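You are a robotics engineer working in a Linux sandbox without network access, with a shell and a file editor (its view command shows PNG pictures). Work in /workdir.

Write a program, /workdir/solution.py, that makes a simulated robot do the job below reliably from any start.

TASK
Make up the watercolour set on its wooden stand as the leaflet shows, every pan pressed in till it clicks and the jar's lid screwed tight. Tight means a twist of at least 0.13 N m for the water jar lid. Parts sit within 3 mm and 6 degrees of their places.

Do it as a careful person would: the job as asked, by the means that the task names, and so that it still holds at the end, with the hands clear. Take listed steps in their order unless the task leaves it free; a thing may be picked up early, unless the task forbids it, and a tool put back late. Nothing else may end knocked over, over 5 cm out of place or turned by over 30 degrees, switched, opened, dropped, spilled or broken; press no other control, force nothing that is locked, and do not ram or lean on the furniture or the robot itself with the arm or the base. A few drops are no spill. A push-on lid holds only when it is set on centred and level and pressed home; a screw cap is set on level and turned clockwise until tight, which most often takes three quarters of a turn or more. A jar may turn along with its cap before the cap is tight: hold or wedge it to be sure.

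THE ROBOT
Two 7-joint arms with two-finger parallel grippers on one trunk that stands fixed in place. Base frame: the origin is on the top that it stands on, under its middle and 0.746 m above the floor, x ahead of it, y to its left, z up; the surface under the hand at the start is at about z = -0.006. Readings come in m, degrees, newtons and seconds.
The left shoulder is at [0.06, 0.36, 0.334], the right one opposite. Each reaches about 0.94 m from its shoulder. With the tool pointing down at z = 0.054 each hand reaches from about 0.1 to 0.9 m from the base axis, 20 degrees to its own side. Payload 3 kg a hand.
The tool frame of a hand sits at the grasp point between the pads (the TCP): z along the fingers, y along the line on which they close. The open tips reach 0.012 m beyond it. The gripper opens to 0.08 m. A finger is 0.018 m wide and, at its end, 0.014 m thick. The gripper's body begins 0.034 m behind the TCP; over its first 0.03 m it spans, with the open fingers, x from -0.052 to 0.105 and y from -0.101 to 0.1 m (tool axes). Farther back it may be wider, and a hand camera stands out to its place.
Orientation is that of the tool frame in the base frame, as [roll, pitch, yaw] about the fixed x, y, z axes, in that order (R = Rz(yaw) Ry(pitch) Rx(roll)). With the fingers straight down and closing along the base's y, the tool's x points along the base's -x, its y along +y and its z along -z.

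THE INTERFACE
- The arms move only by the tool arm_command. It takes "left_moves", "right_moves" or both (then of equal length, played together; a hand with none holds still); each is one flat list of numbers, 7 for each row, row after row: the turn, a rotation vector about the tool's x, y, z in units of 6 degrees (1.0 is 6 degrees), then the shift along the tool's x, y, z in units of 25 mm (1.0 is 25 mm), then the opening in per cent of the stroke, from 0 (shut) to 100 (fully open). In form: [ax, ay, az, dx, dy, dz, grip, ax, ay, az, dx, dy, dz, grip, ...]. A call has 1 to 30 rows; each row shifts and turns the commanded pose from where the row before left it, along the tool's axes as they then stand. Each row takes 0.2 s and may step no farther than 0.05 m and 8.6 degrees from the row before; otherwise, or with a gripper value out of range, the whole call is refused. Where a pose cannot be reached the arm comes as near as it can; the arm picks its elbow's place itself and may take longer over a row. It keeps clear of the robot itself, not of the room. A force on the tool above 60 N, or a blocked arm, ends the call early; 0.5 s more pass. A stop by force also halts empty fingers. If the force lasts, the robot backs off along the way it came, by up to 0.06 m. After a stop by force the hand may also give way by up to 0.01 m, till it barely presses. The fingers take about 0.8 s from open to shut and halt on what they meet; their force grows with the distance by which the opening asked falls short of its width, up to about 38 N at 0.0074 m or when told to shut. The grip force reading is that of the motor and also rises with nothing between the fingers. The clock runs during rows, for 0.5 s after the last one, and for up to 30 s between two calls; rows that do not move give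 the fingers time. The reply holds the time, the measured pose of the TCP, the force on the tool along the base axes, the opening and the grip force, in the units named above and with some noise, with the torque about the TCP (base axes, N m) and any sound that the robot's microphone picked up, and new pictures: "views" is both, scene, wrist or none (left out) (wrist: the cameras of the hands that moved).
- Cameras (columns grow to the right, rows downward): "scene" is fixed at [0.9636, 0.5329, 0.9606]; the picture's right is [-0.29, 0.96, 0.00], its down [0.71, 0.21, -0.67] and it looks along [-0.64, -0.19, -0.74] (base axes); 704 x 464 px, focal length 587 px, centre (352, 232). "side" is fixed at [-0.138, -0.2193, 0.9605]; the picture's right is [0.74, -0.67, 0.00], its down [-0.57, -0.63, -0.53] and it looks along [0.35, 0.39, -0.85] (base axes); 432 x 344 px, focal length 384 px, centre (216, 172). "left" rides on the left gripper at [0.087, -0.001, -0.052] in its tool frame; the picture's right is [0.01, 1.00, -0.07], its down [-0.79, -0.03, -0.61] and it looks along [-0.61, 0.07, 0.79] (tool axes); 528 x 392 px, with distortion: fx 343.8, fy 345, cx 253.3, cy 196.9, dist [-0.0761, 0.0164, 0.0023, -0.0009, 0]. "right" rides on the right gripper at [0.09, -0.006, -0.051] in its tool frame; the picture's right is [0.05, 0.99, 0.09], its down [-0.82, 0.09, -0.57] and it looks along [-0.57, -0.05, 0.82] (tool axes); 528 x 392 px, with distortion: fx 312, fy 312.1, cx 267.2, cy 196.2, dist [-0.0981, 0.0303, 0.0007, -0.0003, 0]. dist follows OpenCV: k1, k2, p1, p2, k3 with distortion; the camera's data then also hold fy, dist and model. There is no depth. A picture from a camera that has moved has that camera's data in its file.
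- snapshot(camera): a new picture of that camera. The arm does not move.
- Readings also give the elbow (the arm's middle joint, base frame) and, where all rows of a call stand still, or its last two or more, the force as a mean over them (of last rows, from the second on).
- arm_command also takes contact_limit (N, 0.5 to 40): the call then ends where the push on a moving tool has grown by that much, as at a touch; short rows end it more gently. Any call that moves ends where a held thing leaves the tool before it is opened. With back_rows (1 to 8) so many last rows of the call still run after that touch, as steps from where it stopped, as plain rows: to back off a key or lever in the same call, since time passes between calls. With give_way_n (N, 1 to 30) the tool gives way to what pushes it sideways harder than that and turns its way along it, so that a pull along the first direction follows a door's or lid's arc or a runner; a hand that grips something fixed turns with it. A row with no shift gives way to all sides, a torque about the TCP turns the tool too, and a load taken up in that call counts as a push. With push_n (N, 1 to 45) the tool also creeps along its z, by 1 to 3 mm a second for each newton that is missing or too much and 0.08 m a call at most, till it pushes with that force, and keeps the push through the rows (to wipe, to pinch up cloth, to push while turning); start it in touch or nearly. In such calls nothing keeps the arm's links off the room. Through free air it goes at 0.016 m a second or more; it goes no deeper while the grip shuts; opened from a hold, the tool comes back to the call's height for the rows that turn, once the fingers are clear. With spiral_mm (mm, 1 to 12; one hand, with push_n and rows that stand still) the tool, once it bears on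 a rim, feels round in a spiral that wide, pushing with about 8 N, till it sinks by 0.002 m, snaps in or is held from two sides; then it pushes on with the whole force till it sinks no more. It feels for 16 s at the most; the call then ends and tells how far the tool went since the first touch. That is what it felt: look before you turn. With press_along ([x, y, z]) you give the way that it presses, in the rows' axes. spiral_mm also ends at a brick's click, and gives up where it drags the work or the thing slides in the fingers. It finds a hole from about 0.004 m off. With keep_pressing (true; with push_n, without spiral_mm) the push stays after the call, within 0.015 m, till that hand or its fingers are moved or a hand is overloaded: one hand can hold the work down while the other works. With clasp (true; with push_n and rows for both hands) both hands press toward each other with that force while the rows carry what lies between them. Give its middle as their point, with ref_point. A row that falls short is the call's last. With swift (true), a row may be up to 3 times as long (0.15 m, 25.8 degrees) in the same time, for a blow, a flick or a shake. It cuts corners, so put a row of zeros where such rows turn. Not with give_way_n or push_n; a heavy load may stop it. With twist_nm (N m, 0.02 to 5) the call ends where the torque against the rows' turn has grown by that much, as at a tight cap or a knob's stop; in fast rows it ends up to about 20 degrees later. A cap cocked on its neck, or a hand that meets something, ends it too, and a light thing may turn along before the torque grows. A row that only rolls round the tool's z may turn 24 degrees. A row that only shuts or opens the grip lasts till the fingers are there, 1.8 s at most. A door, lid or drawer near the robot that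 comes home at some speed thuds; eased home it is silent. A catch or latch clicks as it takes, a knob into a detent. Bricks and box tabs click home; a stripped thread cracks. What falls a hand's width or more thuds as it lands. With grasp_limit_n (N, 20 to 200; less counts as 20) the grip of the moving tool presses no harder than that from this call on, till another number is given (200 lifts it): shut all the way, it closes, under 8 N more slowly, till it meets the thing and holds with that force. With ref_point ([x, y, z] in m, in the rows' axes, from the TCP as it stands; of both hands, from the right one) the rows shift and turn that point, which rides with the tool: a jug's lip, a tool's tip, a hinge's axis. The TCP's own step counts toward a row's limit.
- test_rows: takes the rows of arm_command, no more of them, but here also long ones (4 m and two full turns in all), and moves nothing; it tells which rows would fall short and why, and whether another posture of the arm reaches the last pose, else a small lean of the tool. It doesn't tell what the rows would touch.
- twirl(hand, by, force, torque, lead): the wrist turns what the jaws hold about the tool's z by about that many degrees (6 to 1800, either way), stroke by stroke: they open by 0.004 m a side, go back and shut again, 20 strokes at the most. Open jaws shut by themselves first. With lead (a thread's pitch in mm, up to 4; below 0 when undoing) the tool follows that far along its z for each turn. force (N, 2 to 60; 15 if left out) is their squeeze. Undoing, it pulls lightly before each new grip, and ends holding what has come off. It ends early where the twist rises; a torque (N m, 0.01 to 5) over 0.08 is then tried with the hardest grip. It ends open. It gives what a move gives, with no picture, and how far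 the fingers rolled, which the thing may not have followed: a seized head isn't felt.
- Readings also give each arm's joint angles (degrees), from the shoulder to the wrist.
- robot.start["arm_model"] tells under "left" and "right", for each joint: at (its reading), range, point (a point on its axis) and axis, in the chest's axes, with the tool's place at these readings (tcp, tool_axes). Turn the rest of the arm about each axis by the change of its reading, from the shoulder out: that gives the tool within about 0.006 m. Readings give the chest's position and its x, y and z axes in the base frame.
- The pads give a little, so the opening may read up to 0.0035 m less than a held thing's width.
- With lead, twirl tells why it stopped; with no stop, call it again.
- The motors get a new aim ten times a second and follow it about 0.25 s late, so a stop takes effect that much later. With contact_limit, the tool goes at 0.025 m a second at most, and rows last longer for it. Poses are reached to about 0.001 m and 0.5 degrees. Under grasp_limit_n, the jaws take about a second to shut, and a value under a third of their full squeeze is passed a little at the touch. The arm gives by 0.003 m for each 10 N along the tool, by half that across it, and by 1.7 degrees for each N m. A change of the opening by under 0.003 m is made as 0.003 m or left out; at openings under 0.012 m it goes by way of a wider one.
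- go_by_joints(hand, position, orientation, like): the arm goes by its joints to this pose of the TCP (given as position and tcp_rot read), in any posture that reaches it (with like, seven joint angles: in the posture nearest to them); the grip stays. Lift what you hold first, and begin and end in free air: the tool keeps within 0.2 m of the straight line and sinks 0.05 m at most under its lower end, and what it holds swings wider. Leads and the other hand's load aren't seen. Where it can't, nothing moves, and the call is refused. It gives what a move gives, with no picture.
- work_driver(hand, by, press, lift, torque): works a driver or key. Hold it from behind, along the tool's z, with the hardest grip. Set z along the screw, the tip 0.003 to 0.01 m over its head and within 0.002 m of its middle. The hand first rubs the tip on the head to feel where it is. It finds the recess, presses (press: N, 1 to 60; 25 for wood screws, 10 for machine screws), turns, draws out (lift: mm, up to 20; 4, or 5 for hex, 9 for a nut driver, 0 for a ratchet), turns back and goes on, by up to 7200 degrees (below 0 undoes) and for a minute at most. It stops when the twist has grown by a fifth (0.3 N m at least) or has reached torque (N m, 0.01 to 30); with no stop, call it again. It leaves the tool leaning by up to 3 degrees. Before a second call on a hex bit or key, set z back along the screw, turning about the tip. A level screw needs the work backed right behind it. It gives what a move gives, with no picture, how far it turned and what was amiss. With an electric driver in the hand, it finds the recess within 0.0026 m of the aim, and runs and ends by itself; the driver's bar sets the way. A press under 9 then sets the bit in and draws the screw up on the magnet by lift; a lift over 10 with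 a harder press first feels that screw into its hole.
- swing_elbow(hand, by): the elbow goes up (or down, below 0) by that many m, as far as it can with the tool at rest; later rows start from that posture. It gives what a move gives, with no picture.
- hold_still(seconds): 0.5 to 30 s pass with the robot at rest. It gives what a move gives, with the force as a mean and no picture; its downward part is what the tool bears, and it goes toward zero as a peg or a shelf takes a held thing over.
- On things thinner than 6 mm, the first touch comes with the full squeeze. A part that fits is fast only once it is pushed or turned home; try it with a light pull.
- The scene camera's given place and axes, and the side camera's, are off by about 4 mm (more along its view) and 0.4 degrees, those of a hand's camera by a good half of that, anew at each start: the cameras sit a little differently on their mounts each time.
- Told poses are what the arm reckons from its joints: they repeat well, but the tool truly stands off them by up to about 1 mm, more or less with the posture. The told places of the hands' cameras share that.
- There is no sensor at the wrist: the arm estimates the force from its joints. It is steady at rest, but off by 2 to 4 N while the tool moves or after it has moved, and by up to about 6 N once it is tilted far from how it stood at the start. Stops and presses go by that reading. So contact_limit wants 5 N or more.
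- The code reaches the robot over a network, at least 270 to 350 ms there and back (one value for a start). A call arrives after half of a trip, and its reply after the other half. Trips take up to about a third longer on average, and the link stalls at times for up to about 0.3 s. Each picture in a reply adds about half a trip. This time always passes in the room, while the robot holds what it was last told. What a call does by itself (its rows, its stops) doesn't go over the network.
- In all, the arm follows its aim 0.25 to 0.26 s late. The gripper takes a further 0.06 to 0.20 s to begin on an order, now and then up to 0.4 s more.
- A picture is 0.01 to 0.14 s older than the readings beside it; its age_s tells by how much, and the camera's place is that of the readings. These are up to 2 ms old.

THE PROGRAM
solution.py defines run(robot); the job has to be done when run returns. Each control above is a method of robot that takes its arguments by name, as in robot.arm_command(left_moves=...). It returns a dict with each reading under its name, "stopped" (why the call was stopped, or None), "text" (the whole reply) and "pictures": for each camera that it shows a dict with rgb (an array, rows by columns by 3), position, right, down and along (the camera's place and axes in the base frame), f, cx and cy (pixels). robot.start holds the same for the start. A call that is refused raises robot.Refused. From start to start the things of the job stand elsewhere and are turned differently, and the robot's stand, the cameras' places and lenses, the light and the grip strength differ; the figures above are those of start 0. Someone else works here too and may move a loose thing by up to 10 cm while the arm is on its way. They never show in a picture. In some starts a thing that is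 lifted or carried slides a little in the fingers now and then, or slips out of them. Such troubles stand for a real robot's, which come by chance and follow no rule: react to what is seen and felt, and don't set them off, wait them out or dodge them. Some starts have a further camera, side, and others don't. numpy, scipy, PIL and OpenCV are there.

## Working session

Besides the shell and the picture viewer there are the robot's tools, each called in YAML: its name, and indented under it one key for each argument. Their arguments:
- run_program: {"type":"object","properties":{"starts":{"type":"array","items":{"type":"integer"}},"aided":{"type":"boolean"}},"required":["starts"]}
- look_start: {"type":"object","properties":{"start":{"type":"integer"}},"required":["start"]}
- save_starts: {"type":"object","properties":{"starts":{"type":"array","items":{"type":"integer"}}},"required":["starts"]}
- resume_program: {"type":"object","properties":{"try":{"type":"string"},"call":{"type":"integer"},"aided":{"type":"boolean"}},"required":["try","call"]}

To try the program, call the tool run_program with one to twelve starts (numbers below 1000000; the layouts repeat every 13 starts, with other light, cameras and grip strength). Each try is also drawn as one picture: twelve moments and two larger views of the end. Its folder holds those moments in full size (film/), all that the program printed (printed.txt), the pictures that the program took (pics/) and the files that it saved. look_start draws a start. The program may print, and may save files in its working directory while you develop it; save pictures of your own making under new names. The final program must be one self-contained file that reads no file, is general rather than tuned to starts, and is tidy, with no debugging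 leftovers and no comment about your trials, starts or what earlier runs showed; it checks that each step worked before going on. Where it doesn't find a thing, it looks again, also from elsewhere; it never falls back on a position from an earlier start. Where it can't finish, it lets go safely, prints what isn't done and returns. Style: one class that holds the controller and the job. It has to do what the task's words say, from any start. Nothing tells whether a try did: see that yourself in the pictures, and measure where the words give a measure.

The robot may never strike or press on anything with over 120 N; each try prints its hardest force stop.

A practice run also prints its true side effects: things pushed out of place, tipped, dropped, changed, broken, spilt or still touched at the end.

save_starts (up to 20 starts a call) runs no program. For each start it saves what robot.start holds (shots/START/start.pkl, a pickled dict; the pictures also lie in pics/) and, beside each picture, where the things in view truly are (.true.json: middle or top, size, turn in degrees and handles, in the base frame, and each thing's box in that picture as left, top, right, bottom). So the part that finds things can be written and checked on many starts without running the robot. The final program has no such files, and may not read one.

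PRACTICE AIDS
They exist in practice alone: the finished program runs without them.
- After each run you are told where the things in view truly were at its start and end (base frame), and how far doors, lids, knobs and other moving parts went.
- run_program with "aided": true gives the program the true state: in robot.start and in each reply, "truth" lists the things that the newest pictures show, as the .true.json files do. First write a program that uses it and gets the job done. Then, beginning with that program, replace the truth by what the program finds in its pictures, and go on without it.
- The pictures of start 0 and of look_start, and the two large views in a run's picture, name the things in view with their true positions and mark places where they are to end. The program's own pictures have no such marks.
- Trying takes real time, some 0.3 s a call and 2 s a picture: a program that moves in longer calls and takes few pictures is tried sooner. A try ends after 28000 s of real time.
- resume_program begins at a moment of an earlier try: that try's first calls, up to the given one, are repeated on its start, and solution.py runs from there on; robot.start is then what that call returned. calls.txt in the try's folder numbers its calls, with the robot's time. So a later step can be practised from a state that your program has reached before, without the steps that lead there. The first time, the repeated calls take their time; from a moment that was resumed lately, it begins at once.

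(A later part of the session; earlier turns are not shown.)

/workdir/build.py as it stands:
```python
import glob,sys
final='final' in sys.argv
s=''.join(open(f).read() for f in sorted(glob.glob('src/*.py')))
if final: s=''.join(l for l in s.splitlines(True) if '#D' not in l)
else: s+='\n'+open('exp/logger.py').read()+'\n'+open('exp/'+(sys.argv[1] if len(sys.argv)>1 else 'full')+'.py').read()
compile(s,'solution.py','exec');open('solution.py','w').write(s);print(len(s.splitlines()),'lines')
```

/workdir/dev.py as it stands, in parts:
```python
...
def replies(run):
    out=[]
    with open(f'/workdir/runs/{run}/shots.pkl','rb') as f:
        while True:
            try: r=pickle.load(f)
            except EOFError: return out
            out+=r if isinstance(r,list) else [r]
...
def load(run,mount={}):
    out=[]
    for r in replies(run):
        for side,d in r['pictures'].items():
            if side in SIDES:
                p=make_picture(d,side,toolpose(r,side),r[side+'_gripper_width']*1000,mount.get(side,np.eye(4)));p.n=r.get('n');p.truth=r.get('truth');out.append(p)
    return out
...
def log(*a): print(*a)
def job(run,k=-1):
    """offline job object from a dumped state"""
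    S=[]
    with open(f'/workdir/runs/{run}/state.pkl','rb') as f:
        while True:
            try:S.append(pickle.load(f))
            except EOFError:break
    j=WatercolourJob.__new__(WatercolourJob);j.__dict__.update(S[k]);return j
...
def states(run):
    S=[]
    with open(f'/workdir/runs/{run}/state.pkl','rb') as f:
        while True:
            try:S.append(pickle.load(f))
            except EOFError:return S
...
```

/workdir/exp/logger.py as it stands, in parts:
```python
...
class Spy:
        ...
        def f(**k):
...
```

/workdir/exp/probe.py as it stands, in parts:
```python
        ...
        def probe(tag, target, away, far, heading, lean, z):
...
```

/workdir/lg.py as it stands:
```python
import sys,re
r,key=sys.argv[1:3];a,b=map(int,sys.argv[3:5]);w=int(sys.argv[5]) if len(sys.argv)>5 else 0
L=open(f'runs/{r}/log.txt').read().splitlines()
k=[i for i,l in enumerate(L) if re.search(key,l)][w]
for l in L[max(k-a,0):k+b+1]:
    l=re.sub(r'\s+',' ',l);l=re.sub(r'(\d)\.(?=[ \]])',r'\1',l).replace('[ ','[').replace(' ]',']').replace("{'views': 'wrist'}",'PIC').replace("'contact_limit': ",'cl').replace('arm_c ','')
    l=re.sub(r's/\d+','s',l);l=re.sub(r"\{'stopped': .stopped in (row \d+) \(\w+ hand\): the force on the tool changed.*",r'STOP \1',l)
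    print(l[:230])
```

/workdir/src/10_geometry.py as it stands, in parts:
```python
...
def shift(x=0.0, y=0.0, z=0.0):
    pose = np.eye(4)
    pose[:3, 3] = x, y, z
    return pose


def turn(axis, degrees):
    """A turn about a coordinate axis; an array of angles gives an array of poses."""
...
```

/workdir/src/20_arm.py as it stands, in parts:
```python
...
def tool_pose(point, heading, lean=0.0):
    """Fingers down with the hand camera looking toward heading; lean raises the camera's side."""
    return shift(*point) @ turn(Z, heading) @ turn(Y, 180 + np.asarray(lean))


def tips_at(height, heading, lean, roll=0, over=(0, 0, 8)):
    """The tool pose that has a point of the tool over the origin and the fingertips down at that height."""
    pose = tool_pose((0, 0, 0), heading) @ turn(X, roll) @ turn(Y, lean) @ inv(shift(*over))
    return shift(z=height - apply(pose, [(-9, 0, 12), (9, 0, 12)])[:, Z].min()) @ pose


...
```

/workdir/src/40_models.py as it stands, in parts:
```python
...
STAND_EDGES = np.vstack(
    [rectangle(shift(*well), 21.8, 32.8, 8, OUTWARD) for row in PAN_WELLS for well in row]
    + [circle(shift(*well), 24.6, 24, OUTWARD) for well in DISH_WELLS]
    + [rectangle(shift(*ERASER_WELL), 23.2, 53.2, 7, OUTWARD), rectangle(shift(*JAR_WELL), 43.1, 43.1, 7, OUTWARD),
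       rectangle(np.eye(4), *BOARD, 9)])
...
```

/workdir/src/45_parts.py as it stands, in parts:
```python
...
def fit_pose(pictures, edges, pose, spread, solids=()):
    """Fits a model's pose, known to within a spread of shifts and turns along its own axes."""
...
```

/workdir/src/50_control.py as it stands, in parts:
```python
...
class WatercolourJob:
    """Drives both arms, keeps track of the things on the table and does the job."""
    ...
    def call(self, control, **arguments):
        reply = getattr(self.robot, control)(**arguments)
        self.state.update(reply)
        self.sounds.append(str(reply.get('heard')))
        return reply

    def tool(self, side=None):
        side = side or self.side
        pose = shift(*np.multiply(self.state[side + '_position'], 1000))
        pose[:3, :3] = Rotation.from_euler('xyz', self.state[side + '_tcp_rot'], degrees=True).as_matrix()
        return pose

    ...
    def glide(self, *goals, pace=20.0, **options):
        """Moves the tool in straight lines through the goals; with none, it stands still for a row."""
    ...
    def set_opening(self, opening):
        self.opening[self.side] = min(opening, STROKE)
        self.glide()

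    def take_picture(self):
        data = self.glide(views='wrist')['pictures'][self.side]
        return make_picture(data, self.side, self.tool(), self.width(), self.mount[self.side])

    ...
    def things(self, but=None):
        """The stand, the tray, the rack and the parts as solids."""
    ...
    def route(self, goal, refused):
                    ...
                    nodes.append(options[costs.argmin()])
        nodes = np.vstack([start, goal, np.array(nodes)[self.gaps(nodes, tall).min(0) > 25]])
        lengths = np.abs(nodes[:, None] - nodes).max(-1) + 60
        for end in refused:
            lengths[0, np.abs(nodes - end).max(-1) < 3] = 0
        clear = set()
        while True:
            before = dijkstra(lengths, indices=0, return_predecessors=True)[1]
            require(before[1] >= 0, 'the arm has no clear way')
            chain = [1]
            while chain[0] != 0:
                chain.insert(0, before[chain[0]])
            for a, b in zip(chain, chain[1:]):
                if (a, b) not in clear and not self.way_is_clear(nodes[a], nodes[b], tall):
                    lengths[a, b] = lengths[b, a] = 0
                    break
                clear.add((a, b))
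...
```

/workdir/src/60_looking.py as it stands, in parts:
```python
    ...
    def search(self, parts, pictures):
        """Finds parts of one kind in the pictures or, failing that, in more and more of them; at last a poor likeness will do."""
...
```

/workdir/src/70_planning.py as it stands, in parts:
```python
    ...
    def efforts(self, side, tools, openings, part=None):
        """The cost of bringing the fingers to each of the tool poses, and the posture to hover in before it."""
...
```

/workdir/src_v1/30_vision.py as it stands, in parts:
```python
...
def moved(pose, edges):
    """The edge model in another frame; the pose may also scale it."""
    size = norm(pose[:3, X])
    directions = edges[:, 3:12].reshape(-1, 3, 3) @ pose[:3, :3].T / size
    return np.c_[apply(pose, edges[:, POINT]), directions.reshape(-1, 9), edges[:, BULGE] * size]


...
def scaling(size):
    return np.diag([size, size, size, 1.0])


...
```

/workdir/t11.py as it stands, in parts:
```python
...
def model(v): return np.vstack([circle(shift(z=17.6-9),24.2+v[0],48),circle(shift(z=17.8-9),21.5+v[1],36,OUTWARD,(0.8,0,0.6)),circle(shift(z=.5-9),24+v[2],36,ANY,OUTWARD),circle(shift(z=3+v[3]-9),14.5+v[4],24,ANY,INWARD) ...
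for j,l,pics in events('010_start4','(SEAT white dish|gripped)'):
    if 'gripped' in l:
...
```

resume_program:
  try: "014_start12"
  call: 123

```text
start 12: the program ran to its end; ended at 323 s after 135 calls; force stops 0; side effects: none; picture: runs/016_start12/film.png
truly, at the start (base frame, m): wooden paint stand middle [0.352, -0.086, 0.011], turned -91.0 degrees; mixing dish middle [0.166, -0.287, 0.005], turned -21.0 degrees; mixing dish middle [0.179, -0.379, 0.005], turned 3.0 degrees; square water jar middle [0.214, -0.496, 0.018], turned -62.0 degrees; block eraser middle [0.259, -0.333, 0.004], turned -29.0 degrees; red round brush middle [0.439, -0.395, 0.015], turned -91.0 degrees; blue wash brush middle [0.358, -0.394, 0.015], turned -91.0 degrees; yellow sketching pencil middle [0.398, -0.393, 0.015], turned -91.0 degrees; white paint pan middle [0.321, 0.187, 0.01], turned -74.0 degrees; yellow paint pan middle [0.248, 0.218, 0.01], turned -74.0 degrees; orange paint pan middle [0.366, 0.252, 0.01], turned -74.0 degrees; red paint pan middle [0.293, 0.283, 0.01], turned -74.0 degrees; pink paint pan middle [0.221, 0.314, 0.01], turned -74.0 degrees; purple paint pan middle [0.338, 0.348, 0.01], turned -74.0 degrees; blue paint pan middle [0.262, 0.17, 0.01], turned -74.0 degrees; grey paint pan middle [0.307, 0.235, 0.01], turned -74.0 degrees
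truly, at the end (base frame, m): wooden paint stand middle [0.352, -0.086, 0.011], turned -91.0 degrees; mixing dish middle [0.282, -0.203, 0.017], turned -39.0 degrees; mixing dish middle [0.179, -0.379, 0.005], turned 3.0 degrees; square water jar middle [0.214, -0.496, 0.018], turned -62.0 degrees; block eraser middle [0.311, -0.137, 0.016], turned 89.0 degrees; red round brush middle [0.439, -0.395, 0.015], turned -91.0 degrees; blue wash brush middle [0.358, -0.394, 0.015], turned -91.0 degrees; yellow sketching pencil middle [0.398, -0.393, 0.015], turned -91.0 degrees; white paint pan middle [0.321, 0.187, 0.01], turned -74.0 degrees; yellow paint pan middle [0.248, 0.218, 0.01], turned -74.0 degrees; orange paint pan middle [0.366, 0.252, 0.01], turned -74.0 degrees; red paint pan middle [0.293, 0.283, 0.01], turned -74.0 degrees; pink paint pan middle [0.221, 0.314, 0.01], turned -74.0 degrees; purple paint pan middle [0.338, 0.348, 0.01], turned -74.0 degrees; blue paint pan middle [0.262, 0.17, 0.01], turned -74.0 degrees; grey paint pan middle [0.307, 0.235, 0.01], turned -74.0 degrees
```

```bash
cd /workdir && cat > t17.py <<'E'
from dev import *
O=pickle.load(open('runs/016_start12/probe.pkl','rb'))
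S=states('014_start12');j=job('014_start12',[i for i,s in enumerate(S) if s['n']==121][0])
part=[p for p in j.parts if not p.done and p.kind.name=='dish'][0]
for lean in dict.fromkeys(o[0] for o in O):
    L=[o for o in O if o[0]==lean]
    G=np.array([shift(179,-379,-4.3)@tips_at(7,h+180*(lean<0),lean) for l,h,r in L])
    c,q=j.efforts('right',G,[52.5]*len(G),part)
    s=''
    for (l,h,r),cc in zip(L,c):
        t=r['text'];m=re.search(r'\(row (\d): (\w+ \w+).*?short by 0\.(\d+)',t)
        s+=((m[1]+('B' if 'arm' in m[2] else 'J')+str(int(m[3].ljust(3,'0')))+('' if 'no clear' in t else '+')) if m else 'ok').rjust(6)+f'/{cc:<3.0f}'.replace('inf','-  ')
    print(f'{lean:3}',s)
print({re.sub(r'-?[0-9.]+','N',o[2]['text'])[-110:] for o in O})
E
python t17.py
```

```text
 36   2B36/-    2B24/-    2B24/-    2B24/-    2B24/-    2B24/-    2B24/-    2B24/-    2B24/-    2B24/-    2B24/-    2B45/-    2B61/-    2B65/-    2J80/-  
 47   2B31/-    2B19/-    2B11/-     2B9/-     2B8/-     2B7/-     2B5/-     2B8/-     2B9/-    2B11/-    2B18/-    2B28/-    2B41/-    2B56/-    2J73/-  
 53   2B30/-   2B18+/-    2B8+/-      ok/-      ok/-      ok/-      ok/-      ok/-      ok/6    2B6+/6   2B16+/7   2B27+/8    2B38/-    2B52/-    2B69/-  
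 57  2B28+/-   2B17+/-    2B7+/-      ok/-      ok/-      ok/-      ok/-      ok/-      ok/-    2B6+/-   2B16+/-   2B26+/-    2B38/-    2B51/-    2B68/-  
 60  2B28+/-   2B16+/-    2B7+/-      ok/-      ok/-      ok/-      ok/-      ok/-      ok/-    2B4+/-   2B15+/-   2B25+/-    2B37/-    2B50/-    2B66/-  
 65  2B26+/-   2B17+/-    2B6+/-      ok/-      ok/-      ok/-      ok/-      ok/-      ok/-    2B5+/-   2B14+/-   2B24+/-    2B35/-    2B48/-    2B65/-  
 70  2B25+/-   2B15+/-    2B6+/-      ok/-      ok/-      ok/-      ok/-      ok/-      ok/-    2B3+/-   2B12+/-   2B23+/-   2B34+/-    2B46/-    2B63/-  
-24   1B47/-    1B42/-    1B36/-    1B31/-    1B27/-    1B23/-    1B20/-    1B17/-    1B14/-     1B8/-    1B10/-    1B13/-    1B17/-    1B22/-    1B26/-  
-32   1B48/-    1B41/-    1B33/-    1B26/-   2J58+/-   2J61+/-   2B80+/-   2B75+/-    2B73/-     1B1/-     1B1/-     1B5/-    1B11/-    1B17/-    1B24/-  
{' its end (N is at the shoulder); short by N m and N degrees; another posture of the arm reaches the last pose)', "arm would meet the robot's body; short by N m and N degrees; no clear posture reaches the last pose from here)", ' its end (N is at the shoulder); short by N m and N degrees; no clear posture reaches the last pose from here)', "arm would meet the robot's body; short by N m and N degrees; another posture of the arm reaches the last pose)", 'osture reaches the last pose from here; it does with the tool turned by [N, N, N] degrees about the base axes)', 'every row is in reach'}
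```

```bash
cd /workdir && grep -nE "^PLAN|left the tool|TROUBLE" runs/010_start4/log.txt | cut -c1-70 | head -24; python lg.py 010_start4 "left the tool" 14 12 | cut -c1-150 | grep -v hold; python - <<'E'
from dev import *
for r in replies('010_start4'):
    if 130<r['n']<165:
        print(r['n'],[(t['centre'],t.get('yaw'),t.get('tilt')) for t in (r['truth']['things'] if isinstance(r['truth'],dict) else r['truth']) if 'orange' in t['name']])
E
```

```text
131:PLAN yellow pan left 90 90 36 1.5 2.27 None [-24.  -2.  15. 158.  
181:PLAN orange pan left 90 90 12 0.38 1.51 None [ -1.  -3.  -8. 156. 
199:  #143 342s/270 arm_c l [308.7 110.7  51.6] [-180.  -14. -179.] F 
200:TROUBLE the orange pan slipped out of the fingers
216:PLAN orange pan left 90 270 0 2.06 1.51 None [  44.   -8.    2.  1
257:PLAN white pan right 180 180 -12 0.74 1.45 None [ 54.  45.  17.  8
339:PLAN grey pan right 180 180 -24 1.08 1.87 None [ 51.  49.  21.  87
384:PLAN red pan left 180 0 24 1.66 2. None [-42. -10.   6. 166.  34. 
430:PLAN pink pan left 180 0 36 1.78 2.95 None [-63.  -3.   5. 161.  2
475:PLAN blue pan left 90 90 36 1.52 2.34 None [ 37.  -2. -36. 158.   
482:TROUBLE the blue pan is no longer there
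490:PLAN blue pan right 0 180 -12 0.53 1.45 None [ 59.  43.   9.  90. 
560:TROUBLE the blue pan does not go into its place
659:PLAN blue pan right 90 90 0 0.13 1.42 None [-31.  43.  -1.  86.   
663:TROUBLE the blue pan is no longer there
675:PLAN blue pan right 180 0 48 3.37 6.78 None [-57.  60.  12.  69.  
679:TROUBLE the blue pan is no longer there
733:PLAN blue pan right 180 0 0 2.25 1.32 None [  60.   31.   14.  108
776:PLAN green pan left 180 0 36 1.56 2.78 None [-74.   4.  23. 152.  
846:TROUBLE the green pan does not go into its place
860:PLAN green pan right 0 180 0 1.52 1.32 None [ 61.  27.  11. 114.  
906:PLAN teal pan right 180 180 -12 0.58 1.25 None [ 63.  50.   0.  77
952:PLAN brown pan left 180 0 24 1.34 1.98 None [ -8.  -2. -23. 156.  
1001:PLAN purple pan left 180 0 12 0.68 2.28 None [-61.  -3.  30. 158.
 #134 328s l [411.1 412.9 127] [-180 -12 -175] F [-1 -1 -0] w 34.4 PIC 
 track orange pan True q 1 1 shown 1 col 1.52 [-0.23 0.05 -0.61 0 0 0.08] [393.09 411.48 15.43]
 #135 330s l [395.1 411.8 48] [-180 -12 -175] F [-1 0 1] w 34.4 
 #136 331s l [395.1 411.8 48.4] [-180 -12 -175] F [-1 0 1] w 34.4 PIC 
 track orange pan True q 0.99 0.99 shown 1 col 1.28 [0.04 0.19 -0.67 0 0 -0.01] [393.29 411.46 14.76]
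 #137 333s l [395.4 411.8 27.7] [180 -12 -175] F [-2 1 0] w 34.4 {cl9} 
 #138 334s l [395.4 411.7 27.8] [180 -12 -175] F [-2 1 0] w 21.6 
 gripped -0.83 [0.4 -0.06 0.33 0.19 -0.2 0.03]
 #139 336s l [410.9 413.1 126.1] [180 -12 -175] F [-1 -0 -0] w 21.6 
 #140 338s go_by l [322.8 110.2 131.4] [180 -12 -179] F [0 0 -2] w 21.6 q [11 -4 32 156 17 37 28] dq 2 
 #141 340s l [323.1 110.6 131.3] [180 -12 -179] F [0 0 -2] w 21.6 PIC 
 stand 1 365 [-0.51 1.05 0.91 0 0 -0.14]
 #142 342s l [308.8 110.5 52.2] [-180 -14 -179] F [-2 -0 1] w 15.1 
 #143 342s l [308.7 110.7 51.6] [-180 -14 -179] F [-2 0 0] w 0 PIC {'stopped': 'stopped in row 1 (left hand): the held thing left the tool; the comman
TROUBLE the orange pan slipped out of the fingers
 #144 344s l [308.8 110.7 51.6] [-180 -14 -179] F [-2 0 0] w 3.9 
 #145 346s l [328.9 110.9 130] [180 -15 -179] F [-1 0 -1] w 3.9 
 #146 348s go_by l [274.4 131.2 250.2] [180 -12 150] F [-1 1 -1] w 3.9 q [44 -29 1 158 4 62 13] dq 0 
 #147 350s l [274.5 131.1 250] [180 -12 150] F [-1 1 -1] w 80.1 PIC 
 #148 352s go_by l [265.1 109.8 249.8] [180 -12 150] F [-1 0 -1] w 80.1 q [48 -27 1 157 5 62 16] dq 0 
 #149 353s l [265.3 110 249.9] [180 -12 150] F [-1 0 -1] w 80.1 PIC 
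 #150 356s go_by l [432.7 -137.5 155] [180 -12 120] F [1 1 -0] w 80.1 q [52 31 2 100 -3 62 -5] dq 0 
 #151 357s l [432.8 -137.1 155.2] [180 -12 120] F [1 1 -0] w 80.1 PIC 
 #152 363s go_by l [391.3 269.7 236.8] [180 0 0] F [1 0 -1] w 80.1 q [16 -28 -0 162 0 46 -165] dq 1 
 #153 364s l [391.4 269.6 236.7] [180 0 0] F [1 0 -1] w 80.1 PIC 
 #154 367s go_by l [535 109.6 250] [180 -12 30] F [-1 0 -2] w 80.1 q [53 2 -23 131 -15 42 -109] dq 10 
134 [([0.393, 0.411, 0.015], -85.0, 0)]
136 [([0.393, 0.411, 0.015], -85.0, 0)]
141 [([0.321, 0.111, 0.119], -89.0, 0)]
143 [([0.306, 0.11, 0.022], -89.0, 0)]
147 [([0.306, 0.11, 0.022], -89.0, 0)]
149 [([0.306, 0.11, 0.022], -89.0, 0)]
151 [([0.306, 0.11, 0.022], -89.0, 0)]
153 [([0.306, 0.11, 0.022], -89.0, 0)]
155 [([0.306, 0.11, 0.022], -89.0, 0)]
157 [([0.306, 0.11, 0.022], -89.0, 0)]
159 [([0.306, 0.11, 0.022], -89.0, 0)]
161 [([0.306, 0.11, 0.022], -89.0, 0)]
```

```bash
cd /workdir && cat >> exp/logger.py <<'E'
def resumed(robot, run, n):
    S = []
    with open(f'/workdir/runs/{run}/state.pkl', 'rb') as f:
        while True:
            try: S.append(pickle.load(f))
            except EOFError: break
    s = [s for s in S if s['n'] <= n][-1]
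    j = WatercolourJob(Spy(robot)); j.robot.n = n
    j.__dict__.update({k: v for k, v in s.items() if k not in ('state', 'n', 'aim')})
    return j
E
cat > exp/twist.py <<'E'
def run(robot):
    j = resumed(robot, '014_start12', 298); j.side='right'
    def tz(): 
        r=robot.hold_still(seconds=0.6); return r['right_ft_torque'][2], r['right_tcp_rot'][2], r.get('heard')
    def stand():
        p=j.take_picture(); f=fit_pose([p],moved(scaling(j.size),STAND_EDGES),j.stand,(3,3,.4,0,0,1),j.things()[1:]); log('STAND',f.quality,f.values)
    try:
        j.opening['right']=56
        home=shift(413.2,-204.6,62.5)@tool_pose((0,0,0),-30)
        j.glide(home); stand()
        for k in range(14):
            r=j.call('twirl',hand='right',by=60,force=20,torque=0.2,lead=3)
            j.aim['right']=j.tool(); home[2,3]-=0.5*r['fingers rolled']/60
            j.glide(home)
            if r['stopped']: break
        stand()
        for rep in range(2):
            j.set_opening(0); j.glide(); out=[tz()]
            for k in range(14):
                j.glide(j.aim['right']@turn(Z,1.5)); out.append(tz())
            log('RAMP',[(round(a-out[0][0],2),round(out[0][1]-b,1)) for a,b,c in out],set(j.sounds))
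            j.set_opening(56); j.glide(home); stand()
    except Exception: log(traceback.format_exc())
E
python build.py twist; python - <<'E'
from dev import *
for r in replies('014_start12'):
    if 78<r['n']<103:
        print(r['n'],[(t['centre'],t.get('yaw'),t.get('tilt')) for t in (r['truth']['things'] if isinstance(r['truth'],dict) else r['truth']) if 'eraser' in t['name']],end=' ')
E
```

```text
1545 lines
81 [([0.311, -0.136, 0.016], 89.0, 0)] 83 [([0.311, -0.136, 0.016], 89.0, 0)] 85 [([0.311, -0.136, 0.016], 89.0, 0)] 87 [([0.311, -0.136, 0.016], 89.0, 0)] 90 [([0.311, -0.136, 0.016], 89.0, 0)] 93 [([0.31, -0.121, 0.115], 89.0, 5)] 95 [([0.311, -0.137, 0.036], 89.0, 5)] 100 [([0.311, -0.137, 0.016], 89.0, 0)] 102 [([0.311, -0.137, 0.016], 89.0, 0)] 
```

resume_program:
  try: "014_start12"
  call: 298

```text
start 12: the program ran to its end; ended at 859 s after 89 calls; force stops 0; side effects: none; picture: runs/017_start12/film.png
truly, at the start (base frame, m): wooden paint stand middle [0.352, -0.086, 0.011], turned -91.0 degrees; mixing dish middle [0.166, -0.287, 0.005], turned -21.0 degrees; mixing dish middle [0.179, -0.379, 0.005], turned 3.0 degrees; square water jar middle [0.214, -0.496, 0.018], turned -62.0 degrees; block eraser middle [0.259, -0.333, 0.004], turned -29.0 degrees; red round brush middle [0.439, -0.395, 0.015], turned -91.0 degrees; blue wash brush middle [0.358, -0.394, 0.015], turned -91.0 degrees; yellow sketching pencil middle [0.398, -0.393, 0.015], turned -91.0 degrees; white paint pan middle [0.321, 0.187, 0.01], turned -74.0 degrees; yellow paint pan middle [0.248, 0.218, 0.01], turned -74.0 degrees; orange paint pan middle [0.366, 0.252, 0.01], turned -74.0 degrees; red paint pan middle [0.293, 0.283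, 0.01], turned -74.0 degrees; pink paint pan middle [0.221, 0.314, 0.01], turned -74.0 degrees; purple paint pan middle [0.338, 0.348, 0.01], turned -74.0 degrees; blue paint pan middle [0.262, 0.17, 0.01], turned -74.0 degrees; grey paint pan middle [0.307, 0.235, 0.01], turned -74.0 degrees
truly, at the end (base frame, m): wooden paint stand middle [0.394, -0.073, 0.011], turned -110.0 degrees; mixing dish middle [0.289, -0.161, 0.017], turned -58.0 degrees; mixing dish middle [0.179, -0.379, 0.005], turned 3.0 degrees; square water jar middle [0.414, -0.205, 0.03], turned -21.0 degrees; block eraser middle [0.339, -0.108, 0.016], turned 70.0 degrees; red round brush middle [0.442, -0.031, 0.025], turned -110.0 degrees; blue wash brush middle [0.467, -0.039, 0.025], turned -110.0 degrees; yellow sketching pencil middle [0.492, -0.048, 0.025], turned -110.0 degrees; white paint pan middle [0.321, 0.187, 0.01], turned -74.0 degrees; yellow paint pan middle [0.248, 0.218, 0.01], turned -74.0 degrees; orange paint pan middle [0.366, 0.252, 0.01], turned -74.0 degrees; red paint pan middle [0.293, 0.283, 0.01], turned -74.0 degrees; pink paint pan middle [0.221, 0.314, 0.01], turned -74.0 degrees; purple paint pan middle [0.338, 0.348, 0.01], turned -74.0 degrees; blue paint pan middle [0.262, 0.17, 0.01], turned -74.0 degrees; grey paint pan middle [0.307, 0.235, 0.01], turned -74.0 degrees
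```

```bash
cd /workdir && grep -E "twirl|STAND|RAMP|Error" runs/017_start12/log.txt | sed -E "s/ +/ /g; s/\{'by.*'lead': 3\}//" | cut -c1-330
```

```text
STAND 0.94 [-0.32 0.16 0.24 0. 0. 0.06]
 #301 680s/301 twirl r [ 413.9 -204.5 62.2] [-180. 0. 90.] F [-1. -1. 3.] w 58.9  {'fingers rolled': 60.0, 'strokes': 1}
 #303 690s/313 twirl r [ 412.8 -205.3 62.8] [180. -0. 90.] F [-0. 0. 3.] w 59.8  {'fingers rolled': 60.0, 'strokes': 1}
 #305 700s/324 twirl r [ 413.4 -204.4 61. ] [-180. 0. 90.] F [-0. 0. 2.] w 58.9  {'fingers rolled': 60.0, 'strokes': 1}
 #307 710s/336 twirl r [ 413.6 -204.7 60.2] [-180. 0. 90.] F [-2. -1. 3.] w 58.9  {'fingers rolled': 60.0, 'strokes': 1}
 #309 720s/348 twirl r [ 413.3 -204.6 59.5] [180. 0. 90.] F [-0. 1. 1.] w 58.9  {'fingers rolled': 60.0, 'strokes': 1}
 #311 730s/360 twirl r [ 413.3 -204.6 59.2] [180. 0. 90.] F [-1. -1. 2.] w 59.8  {'fingers rolled': 60.0, 'strokes': 1}
 #313 740s/372 twirl r [ 413.6 -204.5 58.7] [180. -0. 90.] F [-1. -1. 1.] w 60.  {'fingers rolled': 60.0, 'strokes': 1}
 #315 750s/382 twirl r [ 413.4 -204.5 58.3] [-180. 0. 90.] F [-1. -0. 1.] w 60.  {'fingers rolled': 60.0, 'strokes': 1}
 #317 767s/400 twirl r [ 413.3 -204.5 57.8] [-180. 0. 116.] F [0. 1. 2.] w 59.3  {'stopped': 'the twist at the wrist rose to the torque asked for', 'fingers rolled': 22.0, 'strokes': 2}
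STAND 1. [-0.12 0.62 0.14 0. 0. -0.25]
RAMP [(0.0, 0.0), (0.2, 1.4), (0.57, 2.1), (0.53, 4.0), (0.7, 4.8), (0.27, 7.1), (0.72, 7.9), (0.36, 9.8), (0.59, 11.0), (0.41, 12.9), (0.81, 13.7), (0.79, 15.5), (0.53, 17.2), (0.85, 18.7), (0.47, 20.7)] {'None'}
STAND 0.09 [-3.33 -1.87 -0.04 0. 0. 0.4 ]
RAMP [(0.0, 0.0), (0.02, 1.2), (0.46, 1.8), (0.61, 3.2), (0.51, 4.7), (0.56, 6.2), (0.51, 7.8), (0.46, 9.4), (0.27, 11.3), (0.23, 12.8), (0.05, 14.2), (0.03, 16.1), (0.14, 17.2), (0.23, 18.7), (0.59, 19.5)] {'None'}
STAND 0.19 [-1.48 -1.45 0.17 0. 0. 0.2 ]
```

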